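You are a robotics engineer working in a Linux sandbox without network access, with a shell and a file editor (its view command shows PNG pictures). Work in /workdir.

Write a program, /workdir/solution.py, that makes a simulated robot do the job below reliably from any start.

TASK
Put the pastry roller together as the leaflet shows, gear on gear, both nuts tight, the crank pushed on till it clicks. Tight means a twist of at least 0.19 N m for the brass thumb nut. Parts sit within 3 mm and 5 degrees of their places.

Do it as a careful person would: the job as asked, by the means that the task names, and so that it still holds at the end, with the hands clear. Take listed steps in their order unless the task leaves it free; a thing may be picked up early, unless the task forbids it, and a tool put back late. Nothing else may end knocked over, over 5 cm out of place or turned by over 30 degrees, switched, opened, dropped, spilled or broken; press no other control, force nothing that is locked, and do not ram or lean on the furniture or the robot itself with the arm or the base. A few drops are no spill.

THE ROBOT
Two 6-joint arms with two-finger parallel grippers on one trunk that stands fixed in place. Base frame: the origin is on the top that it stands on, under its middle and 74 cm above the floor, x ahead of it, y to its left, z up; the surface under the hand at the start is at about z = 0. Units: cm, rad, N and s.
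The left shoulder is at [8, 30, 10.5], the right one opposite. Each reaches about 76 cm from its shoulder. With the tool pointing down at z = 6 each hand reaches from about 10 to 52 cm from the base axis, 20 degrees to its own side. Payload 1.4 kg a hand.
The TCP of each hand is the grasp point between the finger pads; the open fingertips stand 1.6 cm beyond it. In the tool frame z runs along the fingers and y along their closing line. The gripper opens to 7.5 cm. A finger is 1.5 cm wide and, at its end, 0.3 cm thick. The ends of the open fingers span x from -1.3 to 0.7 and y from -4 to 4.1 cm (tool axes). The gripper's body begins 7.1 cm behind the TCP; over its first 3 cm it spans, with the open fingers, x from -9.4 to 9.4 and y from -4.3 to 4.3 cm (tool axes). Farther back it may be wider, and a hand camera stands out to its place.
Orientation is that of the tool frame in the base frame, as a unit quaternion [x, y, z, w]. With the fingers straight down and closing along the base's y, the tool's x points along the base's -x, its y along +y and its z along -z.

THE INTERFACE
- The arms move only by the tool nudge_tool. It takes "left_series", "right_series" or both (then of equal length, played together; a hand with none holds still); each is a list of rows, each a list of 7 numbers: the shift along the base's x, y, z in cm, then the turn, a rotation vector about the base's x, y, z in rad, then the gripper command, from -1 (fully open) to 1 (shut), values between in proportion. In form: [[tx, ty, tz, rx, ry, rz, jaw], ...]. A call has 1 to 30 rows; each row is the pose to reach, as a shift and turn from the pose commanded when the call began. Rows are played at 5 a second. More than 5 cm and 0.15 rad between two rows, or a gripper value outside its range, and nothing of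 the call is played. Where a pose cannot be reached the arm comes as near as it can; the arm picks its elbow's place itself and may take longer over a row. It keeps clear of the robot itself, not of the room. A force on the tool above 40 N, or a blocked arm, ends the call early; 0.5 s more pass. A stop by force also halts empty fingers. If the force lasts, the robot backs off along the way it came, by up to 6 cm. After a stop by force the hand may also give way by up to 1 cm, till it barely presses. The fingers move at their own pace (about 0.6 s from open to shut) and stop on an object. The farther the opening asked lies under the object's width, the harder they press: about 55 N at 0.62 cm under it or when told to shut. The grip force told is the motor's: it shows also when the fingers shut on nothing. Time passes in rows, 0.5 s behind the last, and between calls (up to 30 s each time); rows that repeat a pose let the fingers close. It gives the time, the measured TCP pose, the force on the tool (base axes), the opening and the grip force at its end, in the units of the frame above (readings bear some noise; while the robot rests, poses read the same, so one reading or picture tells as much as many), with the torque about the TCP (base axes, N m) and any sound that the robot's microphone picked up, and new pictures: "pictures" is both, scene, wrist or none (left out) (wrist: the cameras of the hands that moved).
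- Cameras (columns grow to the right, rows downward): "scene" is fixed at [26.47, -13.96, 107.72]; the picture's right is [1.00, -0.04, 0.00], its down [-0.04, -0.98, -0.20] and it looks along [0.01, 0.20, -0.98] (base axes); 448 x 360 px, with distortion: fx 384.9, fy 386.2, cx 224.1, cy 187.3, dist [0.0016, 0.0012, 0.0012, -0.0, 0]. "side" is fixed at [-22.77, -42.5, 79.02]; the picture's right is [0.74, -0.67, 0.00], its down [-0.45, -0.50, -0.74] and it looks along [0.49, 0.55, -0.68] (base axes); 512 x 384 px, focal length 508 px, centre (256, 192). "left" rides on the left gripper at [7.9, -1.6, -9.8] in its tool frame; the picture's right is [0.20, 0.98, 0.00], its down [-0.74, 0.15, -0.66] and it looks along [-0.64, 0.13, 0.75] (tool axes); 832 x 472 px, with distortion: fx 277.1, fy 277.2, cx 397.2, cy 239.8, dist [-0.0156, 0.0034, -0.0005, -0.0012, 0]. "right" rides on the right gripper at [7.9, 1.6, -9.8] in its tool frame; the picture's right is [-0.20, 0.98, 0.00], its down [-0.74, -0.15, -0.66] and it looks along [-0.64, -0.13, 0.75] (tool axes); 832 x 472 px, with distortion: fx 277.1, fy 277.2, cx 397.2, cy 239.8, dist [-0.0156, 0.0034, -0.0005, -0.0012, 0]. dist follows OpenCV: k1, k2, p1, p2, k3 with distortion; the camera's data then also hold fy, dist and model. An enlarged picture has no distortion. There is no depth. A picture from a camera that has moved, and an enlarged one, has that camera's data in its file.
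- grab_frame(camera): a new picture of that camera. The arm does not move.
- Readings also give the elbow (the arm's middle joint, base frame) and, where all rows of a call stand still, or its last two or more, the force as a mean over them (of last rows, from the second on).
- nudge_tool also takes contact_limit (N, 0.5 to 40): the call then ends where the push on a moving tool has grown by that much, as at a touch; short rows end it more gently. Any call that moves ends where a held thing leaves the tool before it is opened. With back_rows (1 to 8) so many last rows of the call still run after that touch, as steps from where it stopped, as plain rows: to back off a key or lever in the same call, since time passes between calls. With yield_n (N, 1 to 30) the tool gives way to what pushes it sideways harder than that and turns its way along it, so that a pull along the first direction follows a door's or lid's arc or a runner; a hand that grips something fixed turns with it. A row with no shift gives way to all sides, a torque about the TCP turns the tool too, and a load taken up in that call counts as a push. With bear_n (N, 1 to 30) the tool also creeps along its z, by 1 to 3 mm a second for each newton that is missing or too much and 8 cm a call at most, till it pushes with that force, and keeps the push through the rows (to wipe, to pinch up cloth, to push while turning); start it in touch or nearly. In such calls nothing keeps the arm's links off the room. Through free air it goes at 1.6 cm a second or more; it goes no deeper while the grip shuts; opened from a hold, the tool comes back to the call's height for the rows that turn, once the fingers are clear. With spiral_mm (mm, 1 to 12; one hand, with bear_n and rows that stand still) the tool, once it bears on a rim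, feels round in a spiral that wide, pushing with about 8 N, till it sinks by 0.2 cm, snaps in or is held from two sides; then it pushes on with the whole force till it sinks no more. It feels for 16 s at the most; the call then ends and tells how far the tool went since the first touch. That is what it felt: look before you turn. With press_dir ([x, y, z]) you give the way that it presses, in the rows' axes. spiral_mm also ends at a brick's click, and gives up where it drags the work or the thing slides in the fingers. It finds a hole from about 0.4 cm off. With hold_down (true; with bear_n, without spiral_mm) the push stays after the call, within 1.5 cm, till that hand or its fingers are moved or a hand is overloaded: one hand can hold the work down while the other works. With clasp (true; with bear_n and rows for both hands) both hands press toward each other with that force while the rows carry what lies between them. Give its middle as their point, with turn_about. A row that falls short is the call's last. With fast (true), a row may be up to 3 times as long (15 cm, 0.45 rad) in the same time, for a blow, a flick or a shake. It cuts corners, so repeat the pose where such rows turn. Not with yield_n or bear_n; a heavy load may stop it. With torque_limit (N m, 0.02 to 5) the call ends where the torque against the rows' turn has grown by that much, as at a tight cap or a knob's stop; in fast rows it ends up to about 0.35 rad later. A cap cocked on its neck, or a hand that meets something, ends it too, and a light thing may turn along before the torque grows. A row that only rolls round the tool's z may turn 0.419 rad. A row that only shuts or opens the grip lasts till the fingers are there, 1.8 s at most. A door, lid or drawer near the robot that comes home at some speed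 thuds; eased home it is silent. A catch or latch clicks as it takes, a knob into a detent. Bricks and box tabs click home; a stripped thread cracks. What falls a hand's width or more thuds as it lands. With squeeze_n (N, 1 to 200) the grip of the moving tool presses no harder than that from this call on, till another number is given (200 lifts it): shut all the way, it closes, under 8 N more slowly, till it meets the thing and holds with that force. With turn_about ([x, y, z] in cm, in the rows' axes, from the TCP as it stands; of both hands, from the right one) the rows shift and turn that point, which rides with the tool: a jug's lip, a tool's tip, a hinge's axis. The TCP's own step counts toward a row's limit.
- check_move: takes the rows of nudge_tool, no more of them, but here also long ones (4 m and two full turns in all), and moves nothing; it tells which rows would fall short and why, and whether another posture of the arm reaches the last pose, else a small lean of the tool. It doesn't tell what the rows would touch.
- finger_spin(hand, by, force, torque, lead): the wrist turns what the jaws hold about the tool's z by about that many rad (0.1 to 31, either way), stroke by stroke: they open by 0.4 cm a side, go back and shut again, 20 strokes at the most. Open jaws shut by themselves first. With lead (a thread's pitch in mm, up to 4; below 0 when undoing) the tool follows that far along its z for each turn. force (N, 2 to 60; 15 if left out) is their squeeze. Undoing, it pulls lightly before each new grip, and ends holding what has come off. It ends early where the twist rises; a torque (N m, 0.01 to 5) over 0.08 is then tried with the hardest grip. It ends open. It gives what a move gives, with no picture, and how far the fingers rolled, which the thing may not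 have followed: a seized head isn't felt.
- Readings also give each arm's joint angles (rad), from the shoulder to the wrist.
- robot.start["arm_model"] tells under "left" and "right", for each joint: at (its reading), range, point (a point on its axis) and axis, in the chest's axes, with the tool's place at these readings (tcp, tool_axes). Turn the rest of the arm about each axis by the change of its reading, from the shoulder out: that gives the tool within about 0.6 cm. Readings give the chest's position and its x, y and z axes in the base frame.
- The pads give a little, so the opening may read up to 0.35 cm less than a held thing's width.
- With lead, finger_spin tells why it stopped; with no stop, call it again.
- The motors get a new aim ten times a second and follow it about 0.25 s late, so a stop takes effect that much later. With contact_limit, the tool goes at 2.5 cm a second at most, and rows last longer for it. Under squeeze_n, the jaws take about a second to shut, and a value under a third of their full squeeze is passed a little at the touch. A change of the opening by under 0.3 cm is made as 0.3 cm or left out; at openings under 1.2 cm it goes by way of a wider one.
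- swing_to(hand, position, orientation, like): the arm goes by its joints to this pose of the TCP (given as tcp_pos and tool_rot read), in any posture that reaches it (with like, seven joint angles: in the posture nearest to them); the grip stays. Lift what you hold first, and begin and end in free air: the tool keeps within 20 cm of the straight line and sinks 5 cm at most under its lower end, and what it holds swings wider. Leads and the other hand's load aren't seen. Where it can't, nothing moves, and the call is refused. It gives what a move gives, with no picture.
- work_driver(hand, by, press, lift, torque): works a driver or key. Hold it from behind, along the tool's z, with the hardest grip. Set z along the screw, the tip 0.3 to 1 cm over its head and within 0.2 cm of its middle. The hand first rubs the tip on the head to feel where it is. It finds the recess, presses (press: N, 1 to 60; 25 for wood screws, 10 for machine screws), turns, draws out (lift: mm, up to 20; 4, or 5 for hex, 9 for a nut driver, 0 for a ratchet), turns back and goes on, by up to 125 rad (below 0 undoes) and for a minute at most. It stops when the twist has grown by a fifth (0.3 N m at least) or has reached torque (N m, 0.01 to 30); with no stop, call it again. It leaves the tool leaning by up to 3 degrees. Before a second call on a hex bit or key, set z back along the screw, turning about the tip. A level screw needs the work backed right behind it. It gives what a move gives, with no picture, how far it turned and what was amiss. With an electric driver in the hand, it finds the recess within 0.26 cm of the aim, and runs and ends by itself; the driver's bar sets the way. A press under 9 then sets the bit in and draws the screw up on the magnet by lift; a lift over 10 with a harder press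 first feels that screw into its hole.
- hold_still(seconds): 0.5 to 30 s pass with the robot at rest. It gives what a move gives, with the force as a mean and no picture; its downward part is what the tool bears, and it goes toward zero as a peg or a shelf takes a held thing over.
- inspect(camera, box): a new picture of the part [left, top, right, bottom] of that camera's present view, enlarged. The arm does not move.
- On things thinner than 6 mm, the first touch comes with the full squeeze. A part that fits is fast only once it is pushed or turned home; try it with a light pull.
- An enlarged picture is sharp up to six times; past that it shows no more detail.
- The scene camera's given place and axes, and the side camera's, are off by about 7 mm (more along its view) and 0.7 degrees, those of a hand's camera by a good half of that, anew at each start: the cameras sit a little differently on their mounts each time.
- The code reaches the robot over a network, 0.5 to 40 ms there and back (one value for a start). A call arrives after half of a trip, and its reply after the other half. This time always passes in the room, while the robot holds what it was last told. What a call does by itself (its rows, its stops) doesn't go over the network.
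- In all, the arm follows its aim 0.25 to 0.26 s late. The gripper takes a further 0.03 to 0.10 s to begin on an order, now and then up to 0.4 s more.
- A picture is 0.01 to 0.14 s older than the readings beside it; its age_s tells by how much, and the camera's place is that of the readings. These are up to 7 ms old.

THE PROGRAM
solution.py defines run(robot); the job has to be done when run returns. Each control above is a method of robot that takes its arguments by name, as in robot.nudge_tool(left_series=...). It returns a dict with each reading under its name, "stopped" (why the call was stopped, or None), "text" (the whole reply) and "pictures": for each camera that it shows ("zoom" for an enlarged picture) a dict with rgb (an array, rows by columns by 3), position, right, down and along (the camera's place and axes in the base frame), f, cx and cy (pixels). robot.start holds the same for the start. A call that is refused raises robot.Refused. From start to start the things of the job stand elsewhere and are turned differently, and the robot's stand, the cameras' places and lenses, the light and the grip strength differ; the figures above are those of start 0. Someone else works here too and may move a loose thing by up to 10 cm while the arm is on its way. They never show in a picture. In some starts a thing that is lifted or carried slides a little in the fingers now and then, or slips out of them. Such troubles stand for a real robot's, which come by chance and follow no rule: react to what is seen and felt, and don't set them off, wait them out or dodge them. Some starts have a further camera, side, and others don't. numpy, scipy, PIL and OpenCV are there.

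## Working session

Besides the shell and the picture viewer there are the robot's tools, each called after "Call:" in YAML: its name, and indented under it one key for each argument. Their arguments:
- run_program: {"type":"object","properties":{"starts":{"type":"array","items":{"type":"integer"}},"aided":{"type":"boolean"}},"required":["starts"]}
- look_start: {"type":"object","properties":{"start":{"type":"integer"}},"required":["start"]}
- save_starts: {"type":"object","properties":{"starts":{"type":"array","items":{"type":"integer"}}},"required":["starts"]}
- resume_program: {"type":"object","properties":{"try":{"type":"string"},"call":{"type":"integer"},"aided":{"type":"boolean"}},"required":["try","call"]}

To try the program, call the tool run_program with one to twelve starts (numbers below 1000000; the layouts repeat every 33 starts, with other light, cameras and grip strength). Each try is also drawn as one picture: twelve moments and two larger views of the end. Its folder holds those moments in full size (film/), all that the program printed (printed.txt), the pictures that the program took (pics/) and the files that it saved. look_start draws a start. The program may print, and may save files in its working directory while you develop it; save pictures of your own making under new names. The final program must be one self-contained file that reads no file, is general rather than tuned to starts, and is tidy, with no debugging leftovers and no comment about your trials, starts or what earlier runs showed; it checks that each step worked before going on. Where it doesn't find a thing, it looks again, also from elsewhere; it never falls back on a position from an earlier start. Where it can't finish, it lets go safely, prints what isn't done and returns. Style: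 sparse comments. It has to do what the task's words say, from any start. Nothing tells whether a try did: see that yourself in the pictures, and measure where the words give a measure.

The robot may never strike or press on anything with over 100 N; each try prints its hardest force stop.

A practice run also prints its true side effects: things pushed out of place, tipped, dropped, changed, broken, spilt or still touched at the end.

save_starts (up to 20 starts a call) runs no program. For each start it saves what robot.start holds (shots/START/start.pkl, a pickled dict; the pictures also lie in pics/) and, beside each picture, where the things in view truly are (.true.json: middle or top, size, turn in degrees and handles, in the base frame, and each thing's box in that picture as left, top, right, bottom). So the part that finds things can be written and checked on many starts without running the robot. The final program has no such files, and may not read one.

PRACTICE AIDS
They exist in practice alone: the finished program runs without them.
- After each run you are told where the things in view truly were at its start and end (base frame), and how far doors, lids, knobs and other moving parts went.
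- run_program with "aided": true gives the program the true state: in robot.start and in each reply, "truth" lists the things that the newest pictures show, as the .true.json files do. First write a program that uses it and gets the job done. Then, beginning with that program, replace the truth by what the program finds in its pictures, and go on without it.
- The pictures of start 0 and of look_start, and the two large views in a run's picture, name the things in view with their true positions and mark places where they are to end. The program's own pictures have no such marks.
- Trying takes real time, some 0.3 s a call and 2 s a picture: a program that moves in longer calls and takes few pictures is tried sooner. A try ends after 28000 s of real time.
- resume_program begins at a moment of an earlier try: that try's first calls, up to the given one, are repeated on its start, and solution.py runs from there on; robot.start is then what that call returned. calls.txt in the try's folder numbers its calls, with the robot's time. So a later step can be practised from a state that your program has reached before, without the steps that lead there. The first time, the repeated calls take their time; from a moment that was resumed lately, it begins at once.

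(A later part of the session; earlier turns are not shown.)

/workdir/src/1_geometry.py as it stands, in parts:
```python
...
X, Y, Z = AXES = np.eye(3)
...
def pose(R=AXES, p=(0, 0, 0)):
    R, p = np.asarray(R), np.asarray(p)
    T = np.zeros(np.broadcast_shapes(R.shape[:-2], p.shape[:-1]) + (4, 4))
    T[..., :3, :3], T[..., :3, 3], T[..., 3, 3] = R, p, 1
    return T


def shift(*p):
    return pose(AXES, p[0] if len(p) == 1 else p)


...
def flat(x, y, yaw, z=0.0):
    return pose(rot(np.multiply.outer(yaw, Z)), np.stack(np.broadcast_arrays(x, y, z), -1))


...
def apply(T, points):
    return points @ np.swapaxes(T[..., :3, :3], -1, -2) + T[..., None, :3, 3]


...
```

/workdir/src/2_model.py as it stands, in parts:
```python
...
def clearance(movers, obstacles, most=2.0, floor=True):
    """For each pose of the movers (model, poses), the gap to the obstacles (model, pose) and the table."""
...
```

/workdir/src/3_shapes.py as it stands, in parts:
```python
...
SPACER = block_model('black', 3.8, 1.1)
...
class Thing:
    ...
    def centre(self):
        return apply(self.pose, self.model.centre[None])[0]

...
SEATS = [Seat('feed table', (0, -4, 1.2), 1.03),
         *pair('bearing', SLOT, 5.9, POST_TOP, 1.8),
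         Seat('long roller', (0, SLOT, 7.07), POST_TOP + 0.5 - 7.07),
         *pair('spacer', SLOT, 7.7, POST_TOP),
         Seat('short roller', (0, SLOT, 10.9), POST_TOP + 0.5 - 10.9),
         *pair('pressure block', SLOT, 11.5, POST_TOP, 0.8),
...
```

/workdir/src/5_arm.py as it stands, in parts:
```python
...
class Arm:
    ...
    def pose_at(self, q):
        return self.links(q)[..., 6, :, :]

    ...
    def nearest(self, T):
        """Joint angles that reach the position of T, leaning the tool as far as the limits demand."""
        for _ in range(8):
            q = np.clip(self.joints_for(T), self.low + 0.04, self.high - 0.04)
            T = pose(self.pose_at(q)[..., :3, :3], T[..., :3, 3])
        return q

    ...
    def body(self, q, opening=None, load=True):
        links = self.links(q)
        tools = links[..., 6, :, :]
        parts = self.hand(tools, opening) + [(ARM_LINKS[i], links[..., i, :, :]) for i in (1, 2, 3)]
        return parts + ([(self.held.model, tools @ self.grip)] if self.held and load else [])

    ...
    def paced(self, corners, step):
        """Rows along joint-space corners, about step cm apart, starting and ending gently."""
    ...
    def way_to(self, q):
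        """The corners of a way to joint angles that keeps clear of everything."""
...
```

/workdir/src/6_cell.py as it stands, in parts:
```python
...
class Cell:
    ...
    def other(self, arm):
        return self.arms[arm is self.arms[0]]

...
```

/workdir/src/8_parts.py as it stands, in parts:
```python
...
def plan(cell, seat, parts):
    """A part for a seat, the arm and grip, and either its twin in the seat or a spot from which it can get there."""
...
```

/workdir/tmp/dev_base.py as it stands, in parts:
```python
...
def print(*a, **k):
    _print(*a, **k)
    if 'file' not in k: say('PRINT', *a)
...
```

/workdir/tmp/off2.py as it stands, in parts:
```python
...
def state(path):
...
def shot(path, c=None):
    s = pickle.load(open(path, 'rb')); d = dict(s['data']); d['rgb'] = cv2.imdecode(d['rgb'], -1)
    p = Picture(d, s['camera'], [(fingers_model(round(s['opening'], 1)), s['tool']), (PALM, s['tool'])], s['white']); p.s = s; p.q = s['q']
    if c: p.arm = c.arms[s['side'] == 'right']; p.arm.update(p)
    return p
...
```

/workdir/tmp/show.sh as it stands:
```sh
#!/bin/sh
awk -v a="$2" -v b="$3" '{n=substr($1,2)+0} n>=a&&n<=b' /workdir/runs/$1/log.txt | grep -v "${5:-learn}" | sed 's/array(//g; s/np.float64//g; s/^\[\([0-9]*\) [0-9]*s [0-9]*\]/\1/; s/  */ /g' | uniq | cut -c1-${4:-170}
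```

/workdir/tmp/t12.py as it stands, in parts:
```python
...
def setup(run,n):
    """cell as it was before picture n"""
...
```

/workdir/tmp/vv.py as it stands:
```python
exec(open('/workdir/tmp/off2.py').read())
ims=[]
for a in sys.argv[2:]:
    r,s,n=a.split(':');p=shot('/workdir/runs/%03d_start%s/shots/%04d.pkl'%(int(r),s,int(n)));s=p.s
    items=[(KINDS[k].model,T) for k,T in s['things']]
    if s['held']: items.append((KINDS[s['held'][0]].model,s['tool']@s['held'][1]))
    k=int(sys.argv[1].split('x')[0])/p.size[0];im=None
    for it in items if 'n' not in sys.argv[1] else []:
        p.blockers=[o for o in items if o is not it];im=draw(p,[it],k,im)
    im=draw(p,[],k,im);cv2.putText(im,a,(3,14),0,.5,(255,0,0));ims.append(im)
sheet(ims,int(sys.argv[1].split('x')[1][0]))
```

View /workdir/tmp/a.png

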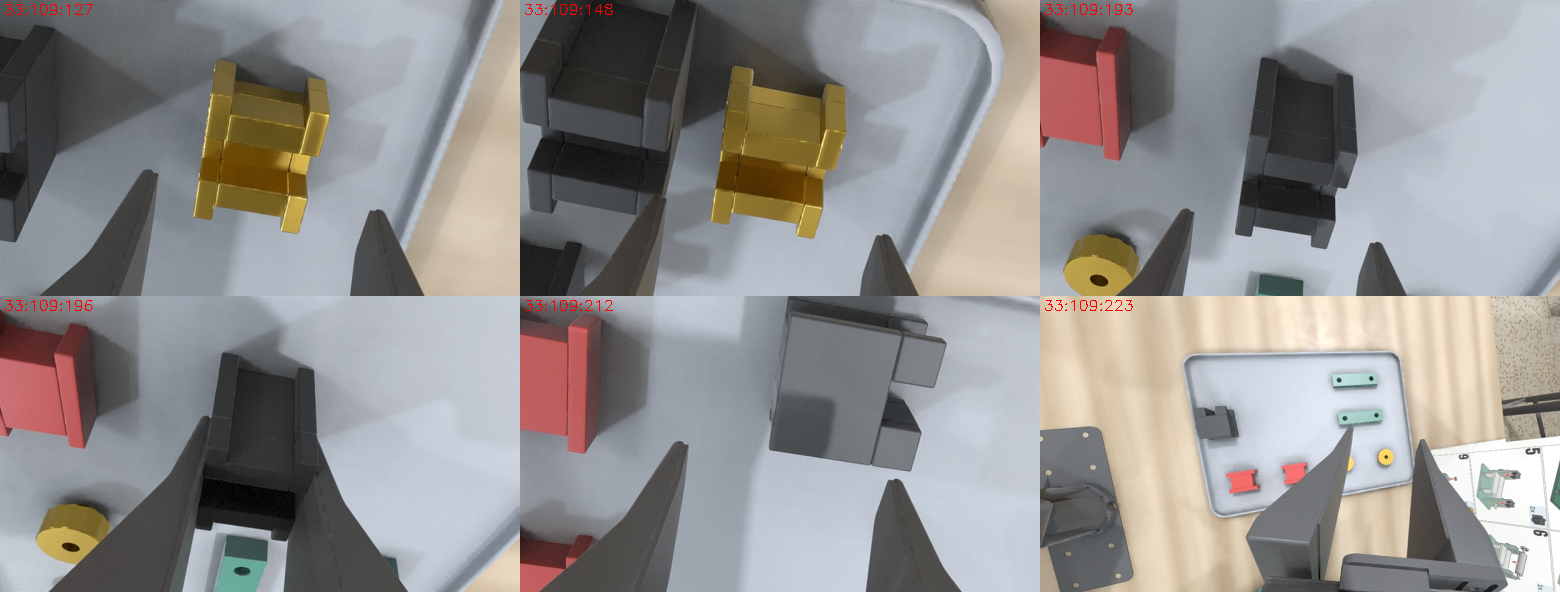

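```bash
cd /workdir && sed -n '209,213p' runs/033_start109/calls.txt | cut -c1-300; tmp/show.sh 033_start109 146 200 150 'xxx' | head -60 | grep -v "see_\|lowest"
```

```text
209 555.1 s nudge_tool
210 555.1 s inspect
211 563.2 s nudge_tool
212 563.2 s inspect
213 563.4 s grab_frame
146 gauge bearing 0.65 [ 0. 0.06 0.12 0.07 -2.06 -0.24] [ 0.06 -0.04 -0.13]
146 saved SEAT 2
146 FETCH bearing left [0. 0.8 2.08] [-0. -0.17 -0.98] [0. 0. 0.] False
148 confirm bearing 0.67 0.69 [ 0. 0.12 0.15 0.01 -0. 0.02]
149 learn [-0.04 0.03 0.09] [-3.06 -0.65 4.39 -6.48 1.41 -3.42] [0. 0. 0. 0. 0. 0.]
150 gripped 2.61 [-0.01 -0.01 0.08]
154 learn [-0.11 0.03 -0.18] [ 2.71 -1.86 -5.19 -0.74 -2.04 0.61] [0. 0. 0. 0. 0. 0.]
157 learn [ 0.02 0.04 -0.05] [-2.07 -1.97 0.06 -0.87 1.75 -2.54] [ 2.17 -1.49 -4.15 -0.59 -1.63 0.49]
159 learn [-0.03 0. 0.05] [-0.22 3.52 -1.96 1.5 0.66 3.64] [ 0.51 -3.06 -4.11 -1.29 -0.23 -1.55]
159 before [-0.03 0.01 7.35]
160 after [-0.04 0.02 6.27] [2.6, -2.4, 0.9]
160 seated 1.3888888888888888
161 after [-0.07 0.01 3.87] [1.6, -0.8, 1.2]
162 after [-0.07 0.01 1.32] [1.0, -0.1, 1.4]
165 gauge bearing 0.77 [-0.03 -0.02 0.02 -0.58 0.75 0.83] [ 0.06 0.04 -0.04]
165 saved SEAT 3
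165 FETCH long roller right [-0.17 0. 0.58] [ 0.17 0. -0.98] [10. 0. 0.] False
168 confirm long roller 0.6 0.7 [-0.06 -0.05 0.32 -0. -0. 0. ]
169 learn [-0.19 -0.1 -0.04] [ 0.19 4.94 -7.14 -0.07 1.59 1.85] [0. 0. 0. 0. 0. 0.]
170 learn [-0.04 -0.04 -0.02] [ 1.53 0.41 -1.21 -0.76 -1.16 -2.35] [ 0.15 3.95 -5.71 -0.05 1.27 1.48]
171 gripped 3.54 [ 0.03 -0.07 -0.02]
175 learn [-0.01 0.05 0.18] [-2.28 7. -3.97 5.99 3.32 1.84] [0. 0. 0. 0. 0. 0.]
178 learn [ 0.11 0.09 -0.31] [ 2.33 -9.05 1.74 2.41 -2.04 -1.42] [-1.82 5.6 -3.18 4.79 2.66 1.47]
180 learn [-0.05 -0.14 -0.47] [-0.33 -7.88 -5.02 -2.68 2.02 -2.37] [ 0.04 -1.63 -1.79 6.73 1.03 0.33]
181 learn [0. 0.07 0.13] [ 0.39 -1.81 7.56 -3.84 -2.33 -2.46] [-0.23 -7.94 -5.81 4.58 2.65 -1.56]
182 learn [ 0.02 -0.07 0.01] [ 1.24 0.57 -0.46 -1.57 -0.47 2.71] [-0.03 -8.84 -2.02 2.66 1.48 -2.79]
182 before [-0.01 -0.08 6.64]
183 after [ 0.06 -0.02 5.38] [3.8, 5.0, -1.4]
183 seated 0.0
184 after [-0. 0.03 3.79] [2.9, 5.6, -1.4]
185 after [0. 0.02 1.97] [4.3, 4.5, -1.4]
186 after [0.07 0.03 0.32] [1.8, 3.0, 1.5]
187 after [ 0.02 -0.06 0. ] [-0.6, 0.6, -2.8]
190 gauge long roller 0.78 [-0.04 0. 0.01 -0. -0.04 0.15] [ 0.04 -0.1 -0.12]
190 saved SEAT 4
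190 FETCH spacer left [0. 0.37 3.28] [-0. -0.17 -0.98] [0. 0. 0.] False
193 confirm spacer 0.72 0.93 [-0.03 0.09 0.3 -0. 0. 0.01]
194 learn [0. 0.07 0.08] [-3.64 3.07 0.31 -0.46 1.16 1.58] [0. 0. 0. 0. 0. 0.]
195 gripped 2.64 [ 0.03 -0.04 0.09]
199 learn [-0.04 0.18 -0.06] [-0.59 4.38 -6.98 -1. -0.51 1.56] [0. 0. 0. 0. 0. 0.]
```

```bash
cd /workdir && cat > tmp/p2.py <<'EOF'
exec(open('/workdir/tmp/off2.py').read())
def say(*a): pass
for n,k in ((210,5),(190,4)):
    c=state('/workdir/runs/033_start109/state_%d.pkl'%n);seat=SEATS[k]
    parts=[p for p in c.parts if p.kind is seat.kind and p.seat is None];sp=min(parts,key=lambda p:p.centre[0]);print([p.centre for p in parts])
    part,arm,grip,twin,spot=plan(c,seat,parts);arm.width=4.2;o=c.other(arm);o.q=o.goal=o.parked
    q=arm.nearest(shift(0,0,4)@part.pose@grip);W=arm.way_to(q);print(W);R=arm.paced(W,3.6)
    g=clearance(arm.body(R,4.2),[(sp.model,sp.pose)],9,False)
    for r,x in list(zip(R,g))[-12:]: print(apply(arm.pose_at(r),1.6*Z[None])[0].round(1),(arm.pose_at(r)@arm.mount)[:3,3].round(1),round(x,1))
    print('at grip',[round(float(clearance([b],[(sp.model,sp.pose)],9,False)[0]),1) for b in arm.body(arm.nearest(part.pose@grip)[None],4.2)])
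EOF
OMP_NUM_THREADS=1 python tmp/p2.py; ls runs/033_start109/film
```

```text
[array([24.113, 37.21 ,  2.273])]
[[-1.242 -0.036  0.022  1.368  0.018 -0.071]
 [ 0.123 -0.267  0.089  0.808 -0.069 -0.125]
 [ 0.263  0.011  0.482  1.22   0.072  0.29 ]]
[41.7 33.  25.2] [28.  29.9 27.2] 9.0
[40.7 33.8 22.3] [27.3 30.7 25.6] 9.0
[39.5 34.4 19.6] [26.5 31.4 24.2] 9.0
[38.1 35.  17.1] [25.5 32.  23. ] 9.0
[36.4 35.6 14.8] [24.5 32.7 21.9] 9.0
[34.6 36.  12.8] [23.5 33.3 21. ] 8.6
[32.7 36.4 11. ] [22.4 33.9 20.3] 6.8
[30.7 36.7  9.4] [21.3 34.4 19.8] 4.8
[28.6 36.9  8.1] [20.2 34.9 19.4] 3.7
[26.4 37.1  7. ] [19.2 35.4 19.1] 2.8
[24.7 37.2  6.4] [18.4 35.8 19. ] 2.0
[23.8 37.2  6.1] [18. 36. 19.] 1.7
at grip [0.7, 4.7, 9.0, 9.0, 9.0, 9.0]
[array([30.982, 37.092,  2.024]), array([24.113, 37.21 ,  2.273])]
[[ 1.    -0.3   -0.05   1.35   0.     0.   ]
 [ 0.254 -0.067  0.504  0.938 -0.023  0.291]]
[20.9 50.7 24.5] [14.6 39.7 30.8] 9.0
[22.4 50.3 23.1] [15.3 39.9 29.7] 9.0
[24.1 49.5 21.3] [16.3 40.  28.3] 9.0
[25.7 48.6 19.4] [17.2 40.  26.8] 9.0
[27.1 47.4 17.5] [18.  39.8 25.4] 9.0
[28.3 46.  15.6] [18.8 39.4 23.8] 8.8
[29.3 44.5 13.7] [19.5 38.9 22.3] 7.6
[30.1 42.8 11.8] [20.1 38.3 20.8] 6.7
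[30.6 41.1  9.9] [20.6 37.7 19.3] 5.7
[30.9 39.3  8. ] [20.9 37.  17.8] 4.2
[30.9 37.8  6.6] [21.  36.3 16.6] 4.1
[30.9 37.1  5.8] [21. 36. 16.] 4.0
at grip [3.4, 4.6, 5.8, 9.0, 9.0, 9.0]
00_0s.png
01_42s.png
02_95s.png
03_175s.png
04_281s.png
05_388s.png
06_537s.png
07_742s.png
08_971s.png
09_1202s.png
10_1408s.png
11_1569s.png
```

```bash
cd /workdir && python -c "
import cv2,numpy as np
a=[cv2.imread('runs/033_start109/film/'+n) for n in ('05_388s.png','06_537s.png')];print(a[0].shape)
cv2.imwrite('tmp/a.png',cv2.resize(np.hstack(a),None,fx=1400/2/a[0].shape[1],fy=1400/2/a[0].shape[1],interpolation=cv2.INTER_CUBIC))"
```

```text
(400, 640, 3)
```

View /workdir/tmp/a.png

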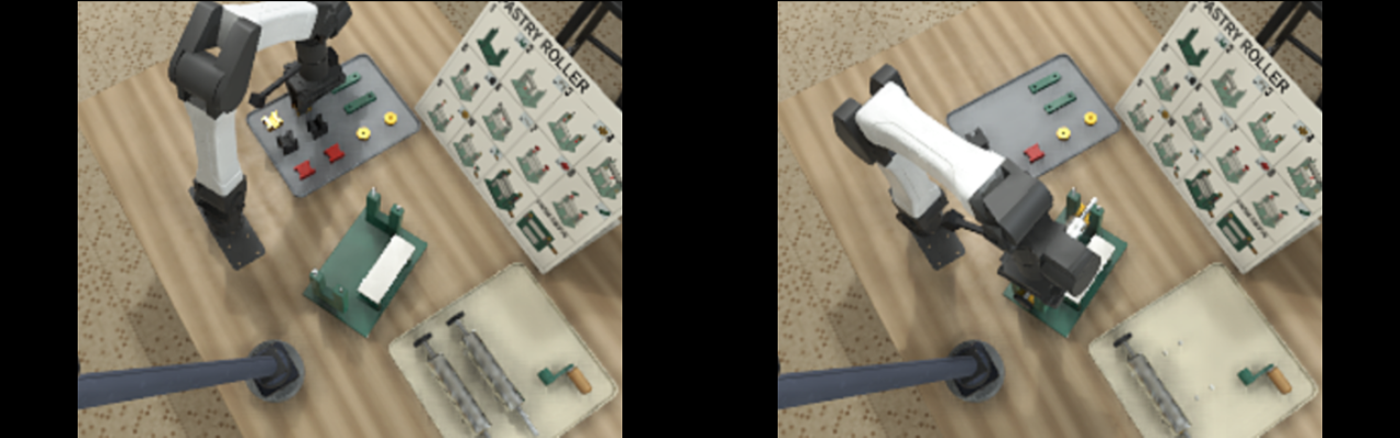

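```bash
cd /workdir && cat > solution.py <<'EOF'
def run(robot):
    for cam in ('scene', 'left'):
        t = robot.grab_frame(camera=cam).get('truth') or []
        t = t if isinstance(t, list) else t['things']
        print([(x['centre'], x.get('tilt')) for x in t if 'spacer' in x['name']])
    raise SystemExit('probe only')
EOF
```

```text
(no output)
```

Call:
resume_program:
  try: "033_start109"
  call: 190
  aided: true

```text
start 109: the program crashed; ended at 513 s after 2 calls; force stops 0; side effects: none; picture: runs/034_start109/film.png
truly, at the start (base frame, cm): dough roller frame middle [37.5, 10.8, 7.8], turned -2.0 degrees; brass bearing middle [24.0, 43.4, 1.3], turned -90.0 degrees; brass bearing middle [30.8, 43.4, 1.3], turned -90.0 degrees; spacer block middle [24.0, 37.0, 2.3], turned -90.0 degrees; spacer block middle [30.8, 37.0, 2.3], turned -90.0 degrees; pressure block middle [24.0, 30.6, 1.1], turned -90.0 degrees; pressure block middle [30.8, 30.6, 1.1], turned -90.0 degrees; long-axle roller middle [31.5, -20.4, 2.3], turned 179.0 degrees; short-axle roller middle [24.5, -19.2, 2.3], turned -179.0 degrees; feed table middle [40.7, -12.6, 4.2], turned 129.0 degrees; cheek cap middle [41.5, 43.6, 1.0], turned -90.0 degrees; cheek cap middle [41.5, 37.8, 1.0], turned -90.0 degrees; crank middle [41.1, -27.9, 1.5], turned 0.0 degrees; brass thumb nut middle [38.0, 31.0, 1.2], turned -90.0 degrees; brass thumb nut middle [44.5, 31.0, 1.2], turned -90.0 degrees; grey tray middle [34.5, 37.0, 0.6], turned -90.0 degrees
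truly, at the end (base frame, cm): dough roller frame middle [23.3, 7.2, 7.8], turned 24.0 degrees; brass bearing middle [30.3, 12.4, 7.1], turned -157.0 degrees; brass bearing middle [14.6, 5.6, 7.1], turned -157.0 degrees; spacer block middle [22.5, 38.7, 1.8], turned 16.0 degrees; spacer block middle [30.8, 37.0, 2.3], turned -90.0 degrees; pressure block middle [24.0, 30.6, 1.1], turned -90.0 degrees; pressure block middle [30.8, 30.6, 1.1], turned -90.0 degrees; long-axle roller middle [23.1, 9.3, 7.4], turned 114.0 degrees; short-axle roller middle [24.4, -19.2, 2.3], turned -180.0 degrees; feed table middle [24.9, 3.5, 5.3], turned -156.0 degrees; cheek cap middle [41.5, 43.6, 1.0], turned -90.0 degrees; cheek cap middle [41.5, 37.8, 1.0], turned -90.0 degrees; crank middle [41.1, -27.9, 1.5], turned 0.0 degrees; brass thumb nut middle [38.0, 31.0, 1.2], turned -90.0 degrees; brass thumb nut middle [44.5, 31.0, 1.2], turned -90.0 degrees; grey tray middle [34.5, 37.0, 0.6], turned -90.0 degrees
[([22.5, 38.7, 1.8], 90), ([30.8, 37.0, 2.3], 0)]
[([22.5, 38.7, 1.8], 90), ([30.8, 37.0, 2.3], 0)]
probe only
```

```bash
cd /workdir && cat > tmp/p3.py <<'EOF'
exec(open('/workdir/tmp/t12.py').read().split("if __name__")[0])
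def say(*a): pass
c,arm,p=setup('033_start109',151);o=c.other(arm);o.q=o.goal=o.parked;arm.width=0
print([(t.kind.name,t.centre.round(1)) for t in c.parts if t.kind.name in('spacer','bearing')])
arm.q=arm.goal=arm.nearest(shift(0,0,4)@arm.tool)
q=shot('/workdir/runs/033_start109/shots/0155.pkl').q
W=arm.way_to(q);print(W);R=arm.paced(W,2.6)
g=clearance(arm.body(R),[(SPACER,flat(24,37,np.pi/2,.4))],9,False)
for r,x in list(zip(R,g))[:8]: print(apply(arm.pose_at(r),1.6*Z[None])[0].round(1),(arm.pose_at(r)@arm.grip)[:3,3].round(1),(arm.pose_at(r)@arm.mount)[:3,3].round(1),round(x,1))
EOF
OMP_NUM_THREADS=1 python tmp/p3.py;  OMP_NUM_THREADS=1 python tmp/vv.py 520x3n 33:109:148 33:109:151 33:109:155
```

```text
[('spacer', array([31. , 37.1,  2. ])), ('spacer', array([24.1, 37.2,  2.3])), ('bearing', array([14.6,  5.8,  7.1])), ('bearing', array([24. , 43.6,  1.3]))]
[[ 0.632 -0.206  0.652  0.958 -0.077  0.643]
 [-0.647  0.102 -0.224  1.483 -0.09   0.532]
 [-0.648  0.101 -0.124  1.414 -0.09   0.531]]
[24.2 43.2  5.5] [24.7 43.2  4.9] [14.3 42.3 15.6] 3.0
[25.5 42.3  6.3] [26.  42.2  5.7] [15.6 42.  16.4] 2.3
[27.1 41.   7.3] [27.6 40.9  6.7] [17.1 41.4 17.4] 2.5
[28.5 39.5  8.3] [29.  39.3  7.7] [18.6 40.6 18.4] 3.5
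[29.8 37.8  9.3] [30.3 37.6  8.7] [20.  39.7 19.4] 4.3
[30.9 35.9 10.3] [31.4 35.7  9.7] [21.3 38.6 20.4] 5.2
[31.9 33.9 11.3] [32.4 33.7 10.7] [22.4 37.3 21.3] 6.5
[32.6 31.8 12.3] [33.1 31.5 11.7] [23.4 35.9 22.3] 7.4
```

View /workdir/tmp/a.png

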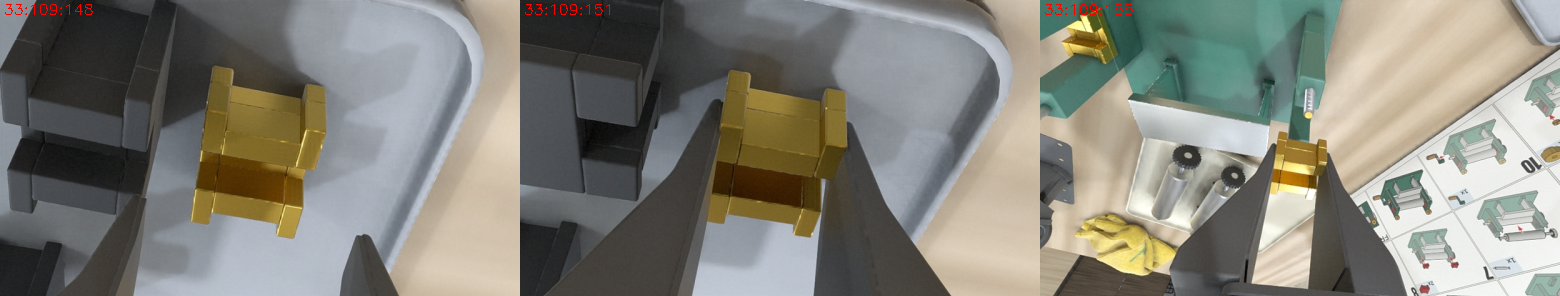

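```bash
cd /workdir && sed -i 's/((210,5),(190,4))/((146,2),)/; s/sp=min(parts,key=lambda p:p.centre\[0\])/sp=Thing(KINDS["spacer"],flat(24,37,np.pi\/2,.4))/' tmp/p2.py && OMP_NUM_THREADS=1 python tmp/p2.py; sed -n '146,149p' runs/033_start109/calls.txt
```

```text
[array([24.168, 43.594,  1.204])]
[[-1.236  0.082 -0.038  1.466 -0.003 -0.045]
 [-1.233 -0.011 -0.115  1.486 -0.003 -0.042]
 [-0.316 -0.233 -0.074  1.262  0.065  0.756]
 [ 0.63  -0.207  0.662  0.943 -0.082  0.658]]
[34.8 24.1 25.9] [24.6 31.7 32.2] 9.0
[35.3 26.9 24.5] [24.7 33.6 31. ] 9.0
[35.4 29.5 22.2] [24.5 35.1 29.2] 9.0
[35.  32.  19.9] [23.9 36.7 27.4] 8.9
[34.3 34.4 17.7] [23.1 38.1 25.6] 9.0
[33.2 36.6 15.5] [22.1 39.4 23.7] 8.3
[31.8 38.6 13.3] [20.8 40.6 21.9] 6.4
[30.2 40.3 11.2] [19.3 41.5 20.2] 5.0
[28.3 41.7  9.1] [17.7 42.1 18.4] 3.7
[26.2 42.8  7.1] [15.9 42.5 16.8] 2.7
[24.5 43.4  5.6] [14.5 42.6 15.5] 2.5
[23.6 43.6  4.8] [13.7 42.5 14.9] 2.5
at grip [1.5, 4.2, 7.6, 9.0, 9.0, 9.0]
146 416.6 s inspect
147 421.9 s nudge_tool
148 421.9 s inspect
149 426.4 s nudge_tool
```

```bash
cd /workdir && grep -n "out of reach" runs/033*/log.txt | cut -c1-260; n=$(grep -m1 "stuck" runs/033_start117/log.txt | cut -c2- | cut -d' ' -f1); tmp/show.sh 033_start117 $((n-48)) $n 140 'learn\|lowest' | head -70
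```

```text
runs/033_start117/log.txt:418:[497 1218s 1645]   note 3 1.3 ["right hand out of reach, approached as far as the arm can: row 1 (row 1: the arm can't take that pose from this posture; short by 0.0 cm and 0.07 rad)"] {}
runs/033_start121/log.txt:430:[582 1333s 2075]   note 30 4.9 ['right hand out of reach, approached as far as the arm can: row 20 (row 20: joint 4 at its end (1 is at the shoulder); short by 1.0 cm and 0.017 rad)'] {}
runs/033_start121/log.txt:431:[582 1333s 2075] PRINT Mishap: the right arm did not get through: out of reach.
113 confirm bearing 0.71 0.78 [-0.24 0.34 -0.31 -0. 0.02 0.01]
116 gripped 2.64 [-0.03 -0.12 0.01]
117 see_held 0.15 0.38 [-0.01 -0.16 -0.16 -1.59 0.12 -0.84] 59
117 see_held 0.6 0.67 [ 0.02 0.67 0.05 28.73 0.14 0.08] 137
122 see_held 0.09666666666666666 0.66 [-0. -0.01 -0. 0.07 -0.07 0.4 ] 95
122 see_frame [(0.53), (0.53)] [ 0.09 -0.15 0.02 -0.04 -0.19 -0.22]
124 see_held 0.043333333333333335 0.63 [-0.01 0. 0. -0.03 -0.15 -0.1 ] 103
124 see_frame [(0.73)] [ 0.05 0.19 0.04 0.01 -0.05 0.13]
127 before [-0.1 0.02 7.3 ]
128 after [-0.05 0.02 6.2 ] [-0.9, 0.7, -0.2]
128 seated 0.2777777777777778
129 after [ 0.02 -0.15 5.68] [-10.0, -5.7, 14.9]
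130 after [-0.01 -0.17 5.66] [-11.9, -2.2, 9.9]
131 after [-0.07 -0.28 5.73] [-11.9, -1.1, 9.7]
136 see_held 0.09666666666666666 0.67 [ 0. -0.09 0.01 -0.02 0.31 -0.03] 136
136 see_frame [(0.54), (0.54)] [-0.07 -0.16 -0.03 -0.02 0.02 -0.11]
138 see_held 0.043333333333333335 0.56 [-0. -0.03 0. -0.06 -0.01 0.09] 92
138 see_held 0.3 0.62 [ 0. -0.1 -0. -0.07 -0.01 0.21] 103
138 see_frame [(0.64)] [ 0.09 0.14 0.04 -0.17 -0.08 0.24]
141 before [0.09 0.05 7.2 ]
142 after [-0.05 -0.01 6.37] [1.0, -1.3, 1.1]
142 seated 0.2777777777777778
143 after [-0.04 -0.16 5.63] [-8.5, -4.9, 13.2]
144 after [-0.09 -0.16 5.56] [-11.5, -1.0, 8.3]
145 after [-0.06 -0.31 5.63] [-11.2, -1.7, 10.0]
150 see_held 0.09666666666666666 0.71 [ 0. -0.15 0.01 -0. -0.09 -0.17] 143
150 see_frame [(0.54), (0.54)] [-0.08 -0.16 -0.03 0.11 0.1 -0.11]
152 see_held 0.043333333333333335 0.65 [-0. -0.01 0. -0.01 -0.12 0.14] 107
152 see_frame [(0.64)] [ 0.03 0.14 0.02 -0.08 -0.1 0.18]
155 before [ 0.09 -0.07 7.2 ]
156 after [0.06 0.04 6.15] [0.0, -1.2, 0.1]
156 seated 0.0
157 after [ 0.01 -0.4 5.56] [-8.0, -5.3, 14.4]
158 after [-0.01 -0.42 5.54] [-10.4, -2.9, 9.1]
159 after [-0.03 -0.49 5.6 ] [-10.0, -1.5, 8.3]
161 PRINT Mishap: the bearing stuck on its way in.
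```

```bash
cd /workdir; ls; wc -l src/*.py; cat build.sh; cat src/6_cell.py
```

```text
__pycache__
build.sh
ex.py
kin.py
m_cal.py
m_cal2.py
m_frame.py
m_frame2.py
m_kp.py
m_parts.py
m_step.py
mont.py
pics
runs
shots
solution.py
src
start0
tmp
vis0.py
   172 src/1_geometry.py
   163 src/2_model.py
   225 src/3_shapes.py
   313 src/4_vision.py
   280 src/5_arm.py
   308 src/6_cell.py
   119 src/7_frame.py
   374 src/8_parts.py
   153 src/9_fasten.py
  2107 total
#!/bin/sh
cd /workdir
if [ "$1" = final ]; then python tmp/final.py; else cat src/*.py tmp/dev_base.py ${1:-tmp/dev_run.py} > solution.py; fi
python -m py_compile solution.py


# ---------------------------------------------------------------- the cell

TABLE = (12, 52), (-70, 66)
TRAYS = {'narrow tray': [name for name in ('cap', 'pressure block', 'spacer', 'bearing', 'nut') for _ in range(2)],
         'wide tray': ['short roller', 'short roller', 'crank', 'feed table']}


def on_table(region):
    return np.clip(region, *np.array(TABLE).T[..., None])


def levelled(T, z=FEET):
    return flat(*T[:2, 3], heading(T), z)


def askew(T):
    return norm(T[2, :2]) > 2 * DEG


class Cell:
    """The arms and what is known of the things on the table."""

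    def __init__(self, robot):
        self.robot = robot
        self.arms = [Arm(self, 'left'), Arm(self, 'right')]
        self.frame, self.trays, self.parts, self.fixtures = None, [], [], [TRUNK, UNSEEN]
        self.mounted, self.assembly, self.pegs, self.sounds = [], FRAME, [], ''
        self.caution = 1.0  # scales the margins of a grip; less once no good grip was found

    def call(self, name, **arguments):
        reply = getattr(self.robot, name)(**arguments)
        self.sounds += str(reply.get('heard', ''))
        if 'left_tcp_pos' in reply:
            for arm in self.arms:
                arm.take(reply)
        return reply

    def other(self, arm):
        return self.arms[arm is self.arms[0]]

    def things(self, ignore=()):
        """The model and pose of all that stands on the table."""
        ignore = [None, *ignore] + [arm.held for arm in self.arms] + [part for part in self.parts if part.lost]
        return [(model, np.eye(4)) for model in self.fixtures] + [
            (thing.model, thing.pose) for thing in [self.frame] + self.trays + self.parts if thing not in ignore]

    def floor(self, spots):
        """The height of what lies under spots: the table, a tray or the frame's base."""
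        tops = [(tray, TRAY_FLOOR) for tray in self.trays] + [(self.frame, FEET + 1.2)]
        return np.max([thing.covers(spots, 0) * top for thing, top in tops], 0)

    def grounded(self, part):
        """A loose part's pose, raised where it seems to reach into what it lies on."""
        return shift(0, 0, np.clip(self.floor(part.centre) - part.points[:, 2].min(), 0, 0.6)) @ part.pose

    # Calibration: joint offsets, the arms' stands and the cameras' mounts, from the fingers and the frame

    def sight_fingers(self, arm):
        tips = np.array([(0, side * y, z) for side in (-1, 1) for y, z in ((4, 1.6), (5, -3))])
        picture, model = arm.look(apply(arm.tool, tips), 1.2), fingers_model(round(arm.opening, 1))
        picture.camera, picture.hand = arm.given_mount, []
        spread = spread_of(0.4, 0.4 * DEG, arm.mount[:3, 3])
        T = capture([picture], model, np.eye(4), spread, 0.3)
        T, told, found = fit([picture], model, T, spread, 0.15, np.eye(4))
        if found > 0.5:
            arm.finger_sighting = inv(arm.given_mount) @ T, weight_of(told, 0.04, 0.3 * DEG)
            arm.width = 0.0

    def sight_frame(self, picture):
        """Looks for the frame in one picture whose camera may be some degrees off."""
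        picture.arm.update(picture)
        known = picture.arm.sightings
        region = np.add.outer(self.frame.pose[:2, 3], (-6, 6)) if known else TABLE
        results = [(0, None, None)]
        for T in ([self.frame.pose] if known else []) + search([picture], KINDS['frame'], region, 4, lambda _: FEET):
            spread = spread_of(0.4, 2.5 * DEG, (inv(T) @ picture.camera)[:3, 3]) + spread_of(0.5, 1.5 * DEG)
            T = capture([picture], FRAME, T, spread, 0.7, 400)
            for reach in (0.7, 0.3):
                T, told, found = fit([picture], FRAME, T, 16 * spread, reach)
            results.append((found * min(1, evidence(picture, FRAME, T[None], 0.2)[2, 0] / 0.6), T, told))
            if known and results[-1][0] > 0.5:
                break
        found, T, told = max(results, key=lambda result: result[0])
        if found > 0.45:
            picture.arm.sightings.append((picture.q, inv(picture.camera) @ T, weight_of(told, 0.04, 0.12 * DEG)))
            self.frame = self.frame or Thing(KINDS['frame'], T)
            self.calibrate()

    def calibrate(self):
        def misses(x):
            rows = []
            for arm, errors in zip(self.arms, x[:36].reshape(2, 18)):
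                arm.calibrate(errors)
                rows.append((errors - ERROR_MEANS) / ERROR_SIZES)
                rows.append((arm.pose_at(inverse(np.eye(4), HOME)) - arm.base @ HOME)[:3, 3] / 0.12)
                if arm.finger_sighting:
                    rows.append(arm.finger_sighting[1] @ twist(inv(arm.mount @ arm.finger_sighting[0])))
                if arm.sightings:
                    q, seen, weights = map(np.array, zip(*arm.sightings))
                    off = twist(inv(arm.pose_at(q) @ arm.mount @ seen) @ flat(*x[36:], FEET))
                    rows.append(np.einsum('nij,nj->ni', weights, off).ravel())
            return np.concatenate(rows)

        x = np.r_[self.arms[0].errors, self.arms[1].errors, self.frame.pose[:2, 3], heading(self.frame.pose)]
        for loss in ('soft_l1', 'cauchy'):
            x = least_squares(misses, x, loss=loss, f_scale=2, x_scale='jac', max_nfev=25).x
        self.frame.pose = flat(*x[36:], FEET)
        misses(x)

    # Survey

    def survey(self):
        for arm in self.arms:
            arm.line(shift(0, 0, max(2, 22 - arm.tool[2, 3])) @ arm.tool, 2.5)
        for arm in self.arms:
            arm.park()
        pictures = self.look_over(0)
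        for _ in range(2):
            pictures += [] if self.frame else self.look_over(0.2)
        if not self.frame:
            raise Failed('the frame was not found')
        for arm in self.arms:
            for _ in range(12):
                if len(arm.sightings) < 6 or not arm.finger_sighting:
                    arm.face(thinned(self.frame.points, 30), 24, 38, 0.4)
                    if not arm.finger_sighting:
                        self.sight_fingers(arm)
                    self.sight_frame(arm.look(self.frame.points if arm.sightings else None, 2))
            arm.park()
            if len(arm.sightings) < 4:
                raise Failed(f'the {arm.side} camera could not make out the frame')
        for picture in pictures:
            picture.arm.update(picture)
        self.find_parts(pictures)
        self.fixtures = [TRUNK, FAR_SIDE]
        self.tell_rollers_apart()

    def look_over(self, variety):
        pictures = []
        for arm in self.arms:
            for y in (48, 26, 6):
                spots = grid((18, 50), (y - 18, y + 19), 6) * [1, arm.sign]
                arm.face(np.c_[spots, np.ones(len(spots))], 34, 48, variety)
                if not arm.finger_sighting:
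                    self.sight_fingers(arm)
                    arm.play(arm.goal, settle=True)
                pictures.append(arm.look())
            arm.park()
        for picture in pictures[::-1]:
            self.sight_frame(picture)
        return pictures

    def nearer(self, point):
        return min(self.arms, key=lambda arm: norm(arm.stand[:2, 3] - point[:2]))

    def view(self, region, count, near=30):
        """Pictures of a region of the table from fresh viewpoints."""
        spots = grid(*region, near / 6)
        points = np.vstack([np.c_[spots, np.full(len(spots), z)] for z in (0, 5)])
        arm, pictures = self.nearer(region.mean(1)), []
        self.other(arm).park()
        for _ in range(count):
            arm.face(points, near, 1.5 * near, 0.08)
            pictures.append(arm.look(points, near / 10))
        return pictures

    def find_parts(self, overviews):
        for name, contents in TRAYS.items():
            middles, known = ((22, 44), TABLE[1]), [self.frame] + self.trays
            tray = likeliest(overviews, locate(overviews, KINDS[name], middles, 5, lambda _: 0, known, blur=0.5))
            region = around(tray.points, 0) if tray else np.array(TABLE)
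            pictures, wanted = self.view(region, 2), list(contents)
            say('tray', tray and (tray.centre, round(tray.score, 2)))
            if tray:
                spread = lying(tray.pose, 0.7, 2 * DEG, 0.1)
                tray.pose = levelled(fit(pictures, tray.model, tray.pose, spread, 0.7)[0], 0)
                self.trays.append(tray)
            for margin, least in ((0, 1), (1, 0.95), (2, 0.9), (4, LIKELY), (12, LIKELY), (40, LIKELY)):
                region = on_table(region + [-margin, margin])
                if margin:
                    pictures = self.view(region, 2) + (overviews if margin > 10 else [])
                for kind in map(KINDS.get, list(wanted)):
                    part = self.find(kind, pictures, region + [-2, 2], [kind.rests], [self.frame])
                    if part and part.score > least:
                        self.parts.append(part)
                        wanted.remove(kind.name)
                if not wanted:
                    break
            else:
                raise Failed(f'not found: {", ".join(wanted)}')

    def tell_rollers_apart(self):
        rollers, signs = [part for part in self.parts if part.kind.name == 'short roller'], np.zeros(2)
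        ends = around(np.vstack([apply(part.pose, AXLE_END.points) for part in rollers]), 3)
        for _ in range(3):
            for picture, (i, part) in itertools.product(self.view(ends, 2, 20), enumerate(rollers)):
                T = fit([picture], part.model, part.pose, lying(part.pose, 0.3, DEG), 0.4)[0]
                signs[i] += fit([picture], AXLE_END, T, spread_of(0.04, 0.1 * DEG), 0.08)[2]
            say('rollers', signs)
            if np.ptp(signs) > 0.5:
                break
        longer, self.pegs = rollers[signs.argmax()], [(PEGS, part.pose) for part in rollers]
        longer.kind, longer.model = KINDS['long roller'], LONG_ROLLER

    def find(self, kind, pictures, region, groups, taken, **options):
        """The likeliest part of a kind that is not known yet, lying in one of the groups of rests; or None."""
        taken = taken + [part for part in self.parts if not part.lost]
        most = max(3, int(3 + 2 * kind.model.radius) // len(groups))
        things = [thing for rests in groups
                  for thing in locate(pictures, kind, region, most, self.floor, taken, rests, **options)]
        say('found', kind.name, [(t.centre, t.pose[2, :3].round(1), round(float(t.score), 2)) for t in sorted(things, key=lambda t: -t.score)[:1 + 4 * (len(groups) > 1)]])
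        return likeliest(pictures, things)

    def confirm(self, part, pictures):
        """Whether a loose part lies about where it was; if so, its pose is refined."""
        for picture in pictures:
            picture.blockers = self.things([part])
            picture.explain([other for other in self.parts if other is not part and not other.lost])
        spread = lying(part.pose, 0.4, 0.5 / part.model.radius, 0.15, 0.4 * DEG)
        starts = [capture(pictures, part.model, part.pose, spread, blur, 400, 400) for blur in (0.3, 0.12)]
        T, found = best_fit(pictures, part.model, starts, spread, 0.17, part.pose)
        score = merit(pictures, part.model, T[None], 0.25)[0]
        say('confirm', part.kind.name, round(found, 2), round(score, 2), twist(inv(part.pose) @ T))
        for picture in pictures:
            picture.blockers = []
        part.lost = found < 0.22 or found + score < LIKELY
        part.pose = part.pose if part.lost else T
        return not part.lost

    def make_out(self, part, pictures, region):
        """Looks for a lost part in pictures, then from close by to tell how it lies."""
        kind = part.kind
        groups, taken = [kind.rests] + [[T] for T in kind.falls], [self.frame] * (kind.colour == 'green')
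        if thing := self.find(kind, pictures, region, groups, taken):
            part.pose, part.lost, region = thing.pose, False, around(thing.points, 1)
            pictures = self.view(region, 2, 11 + 2 * kind.model.radius ** 0.9)
            part.lost = True
            if thing := self.find(kind, pictures, region, groups, taken, blur=0.2, tilt=3 * DEG):
                part.pose, part.lost = thing.pose, False

    def find_again(self, part):
        """Looks for a lost part round its last place, then farther off; checks its neighbours on the way."""
        last = part.centre[:2]
        tiles = sorted(grid((21, 45), (-55, 56), 22), key=lambda tile: norm(tile - last))
        for centre in [last, last, *tiles]:
            region = on_table(centre[:, None] + [-13, 13])
            pictures = self.view(region, 2)
            for other in self.parts:
                if other.seat is None and not other.lost and norm(other.centre[:2] - centre) < 10:
                    self.confirm(other, pictures)
            self.make_out(part, pictures, region)
            if not part.lost:
                return
        raise Failed(f'the {part.kind.name} was not found again')

    def find_lost(self):
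        for _ in range(6):
            for part in self.parts:
                if part.lost:
                    self.find_again(part)

    def place_frame(self, T):
        self.frame.pose = T
        for part in self.mounted:
            part.pose = T @ part.seat

    def join(self, part, seat):
        """Notes where in the frame a part sits; None if it is loose."""
        part.seat, self.assembly = seat, Model(0.2).add(FRAME, np.eye(4))
        self.mounted = [part for part in self.parts if part.seat is not None]
        for part in self.mounted:
            self.assembly.add(part.model, part.seat, part.model is not CAP)
        self.assembly.gathered()
        self.place_frame(self.frame.pose)

    def fit_frame(self, pictures, prior, spread, reach, blockers=()):
        """The frame's pose by all that is mounted, and the share of edges found."""
        for picture in pictures:
            picture.blockers = self.things([self.frame, *self.mounted]) + [(part.model, part.pose) for part in blockers]
            picture.explain(blockers)
        starts = [self.frame.pose]
        if reach > 0.2:
            starts.append(capture(pictures, self.assembly, prior, spread, reach, 300, 600))
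        T, found = best_fit(pictures, self.assembly, starts, spread, reach, prior)
        say('see_frame', [round(found, 2)], twist(inv(self.frame.pose) @ T) * [1, 1, 1, 57, 57, 57])
        return T, found

    def see_frame(self, pictures):
        """Whether the frame stands about where it was; if so, its pose is refined."""
        spread = lying(self.frame.pose, 0.8, 4 * DEG, 0.25, (0.5 if self.mounted else 2) * DEG)
        T, found = self.fit_frame(pictures, self.frame.pose, spread, 0.55)
        if found > 0.3:
            self.place_frame(T if askew(T) else levelled(T))
        return found > 0.3

    def find_frame(self):
        last = self.frame.pose
        for margin in (0, 8, 14):
            region = around(apply(last, FRAME.points), margin)
            pictures = self.view(region, 2 if margin else 1)
            others = locate(pictures, KINDS['frame'], region, 3, lambda _: FEET) if margin else []
            for T in [thing.pose for thing in others] + [last]:
                self.place_frame(T)
                if self.see_frame(pictures):
                    return
        raise Failed('the frame was not found again')
```

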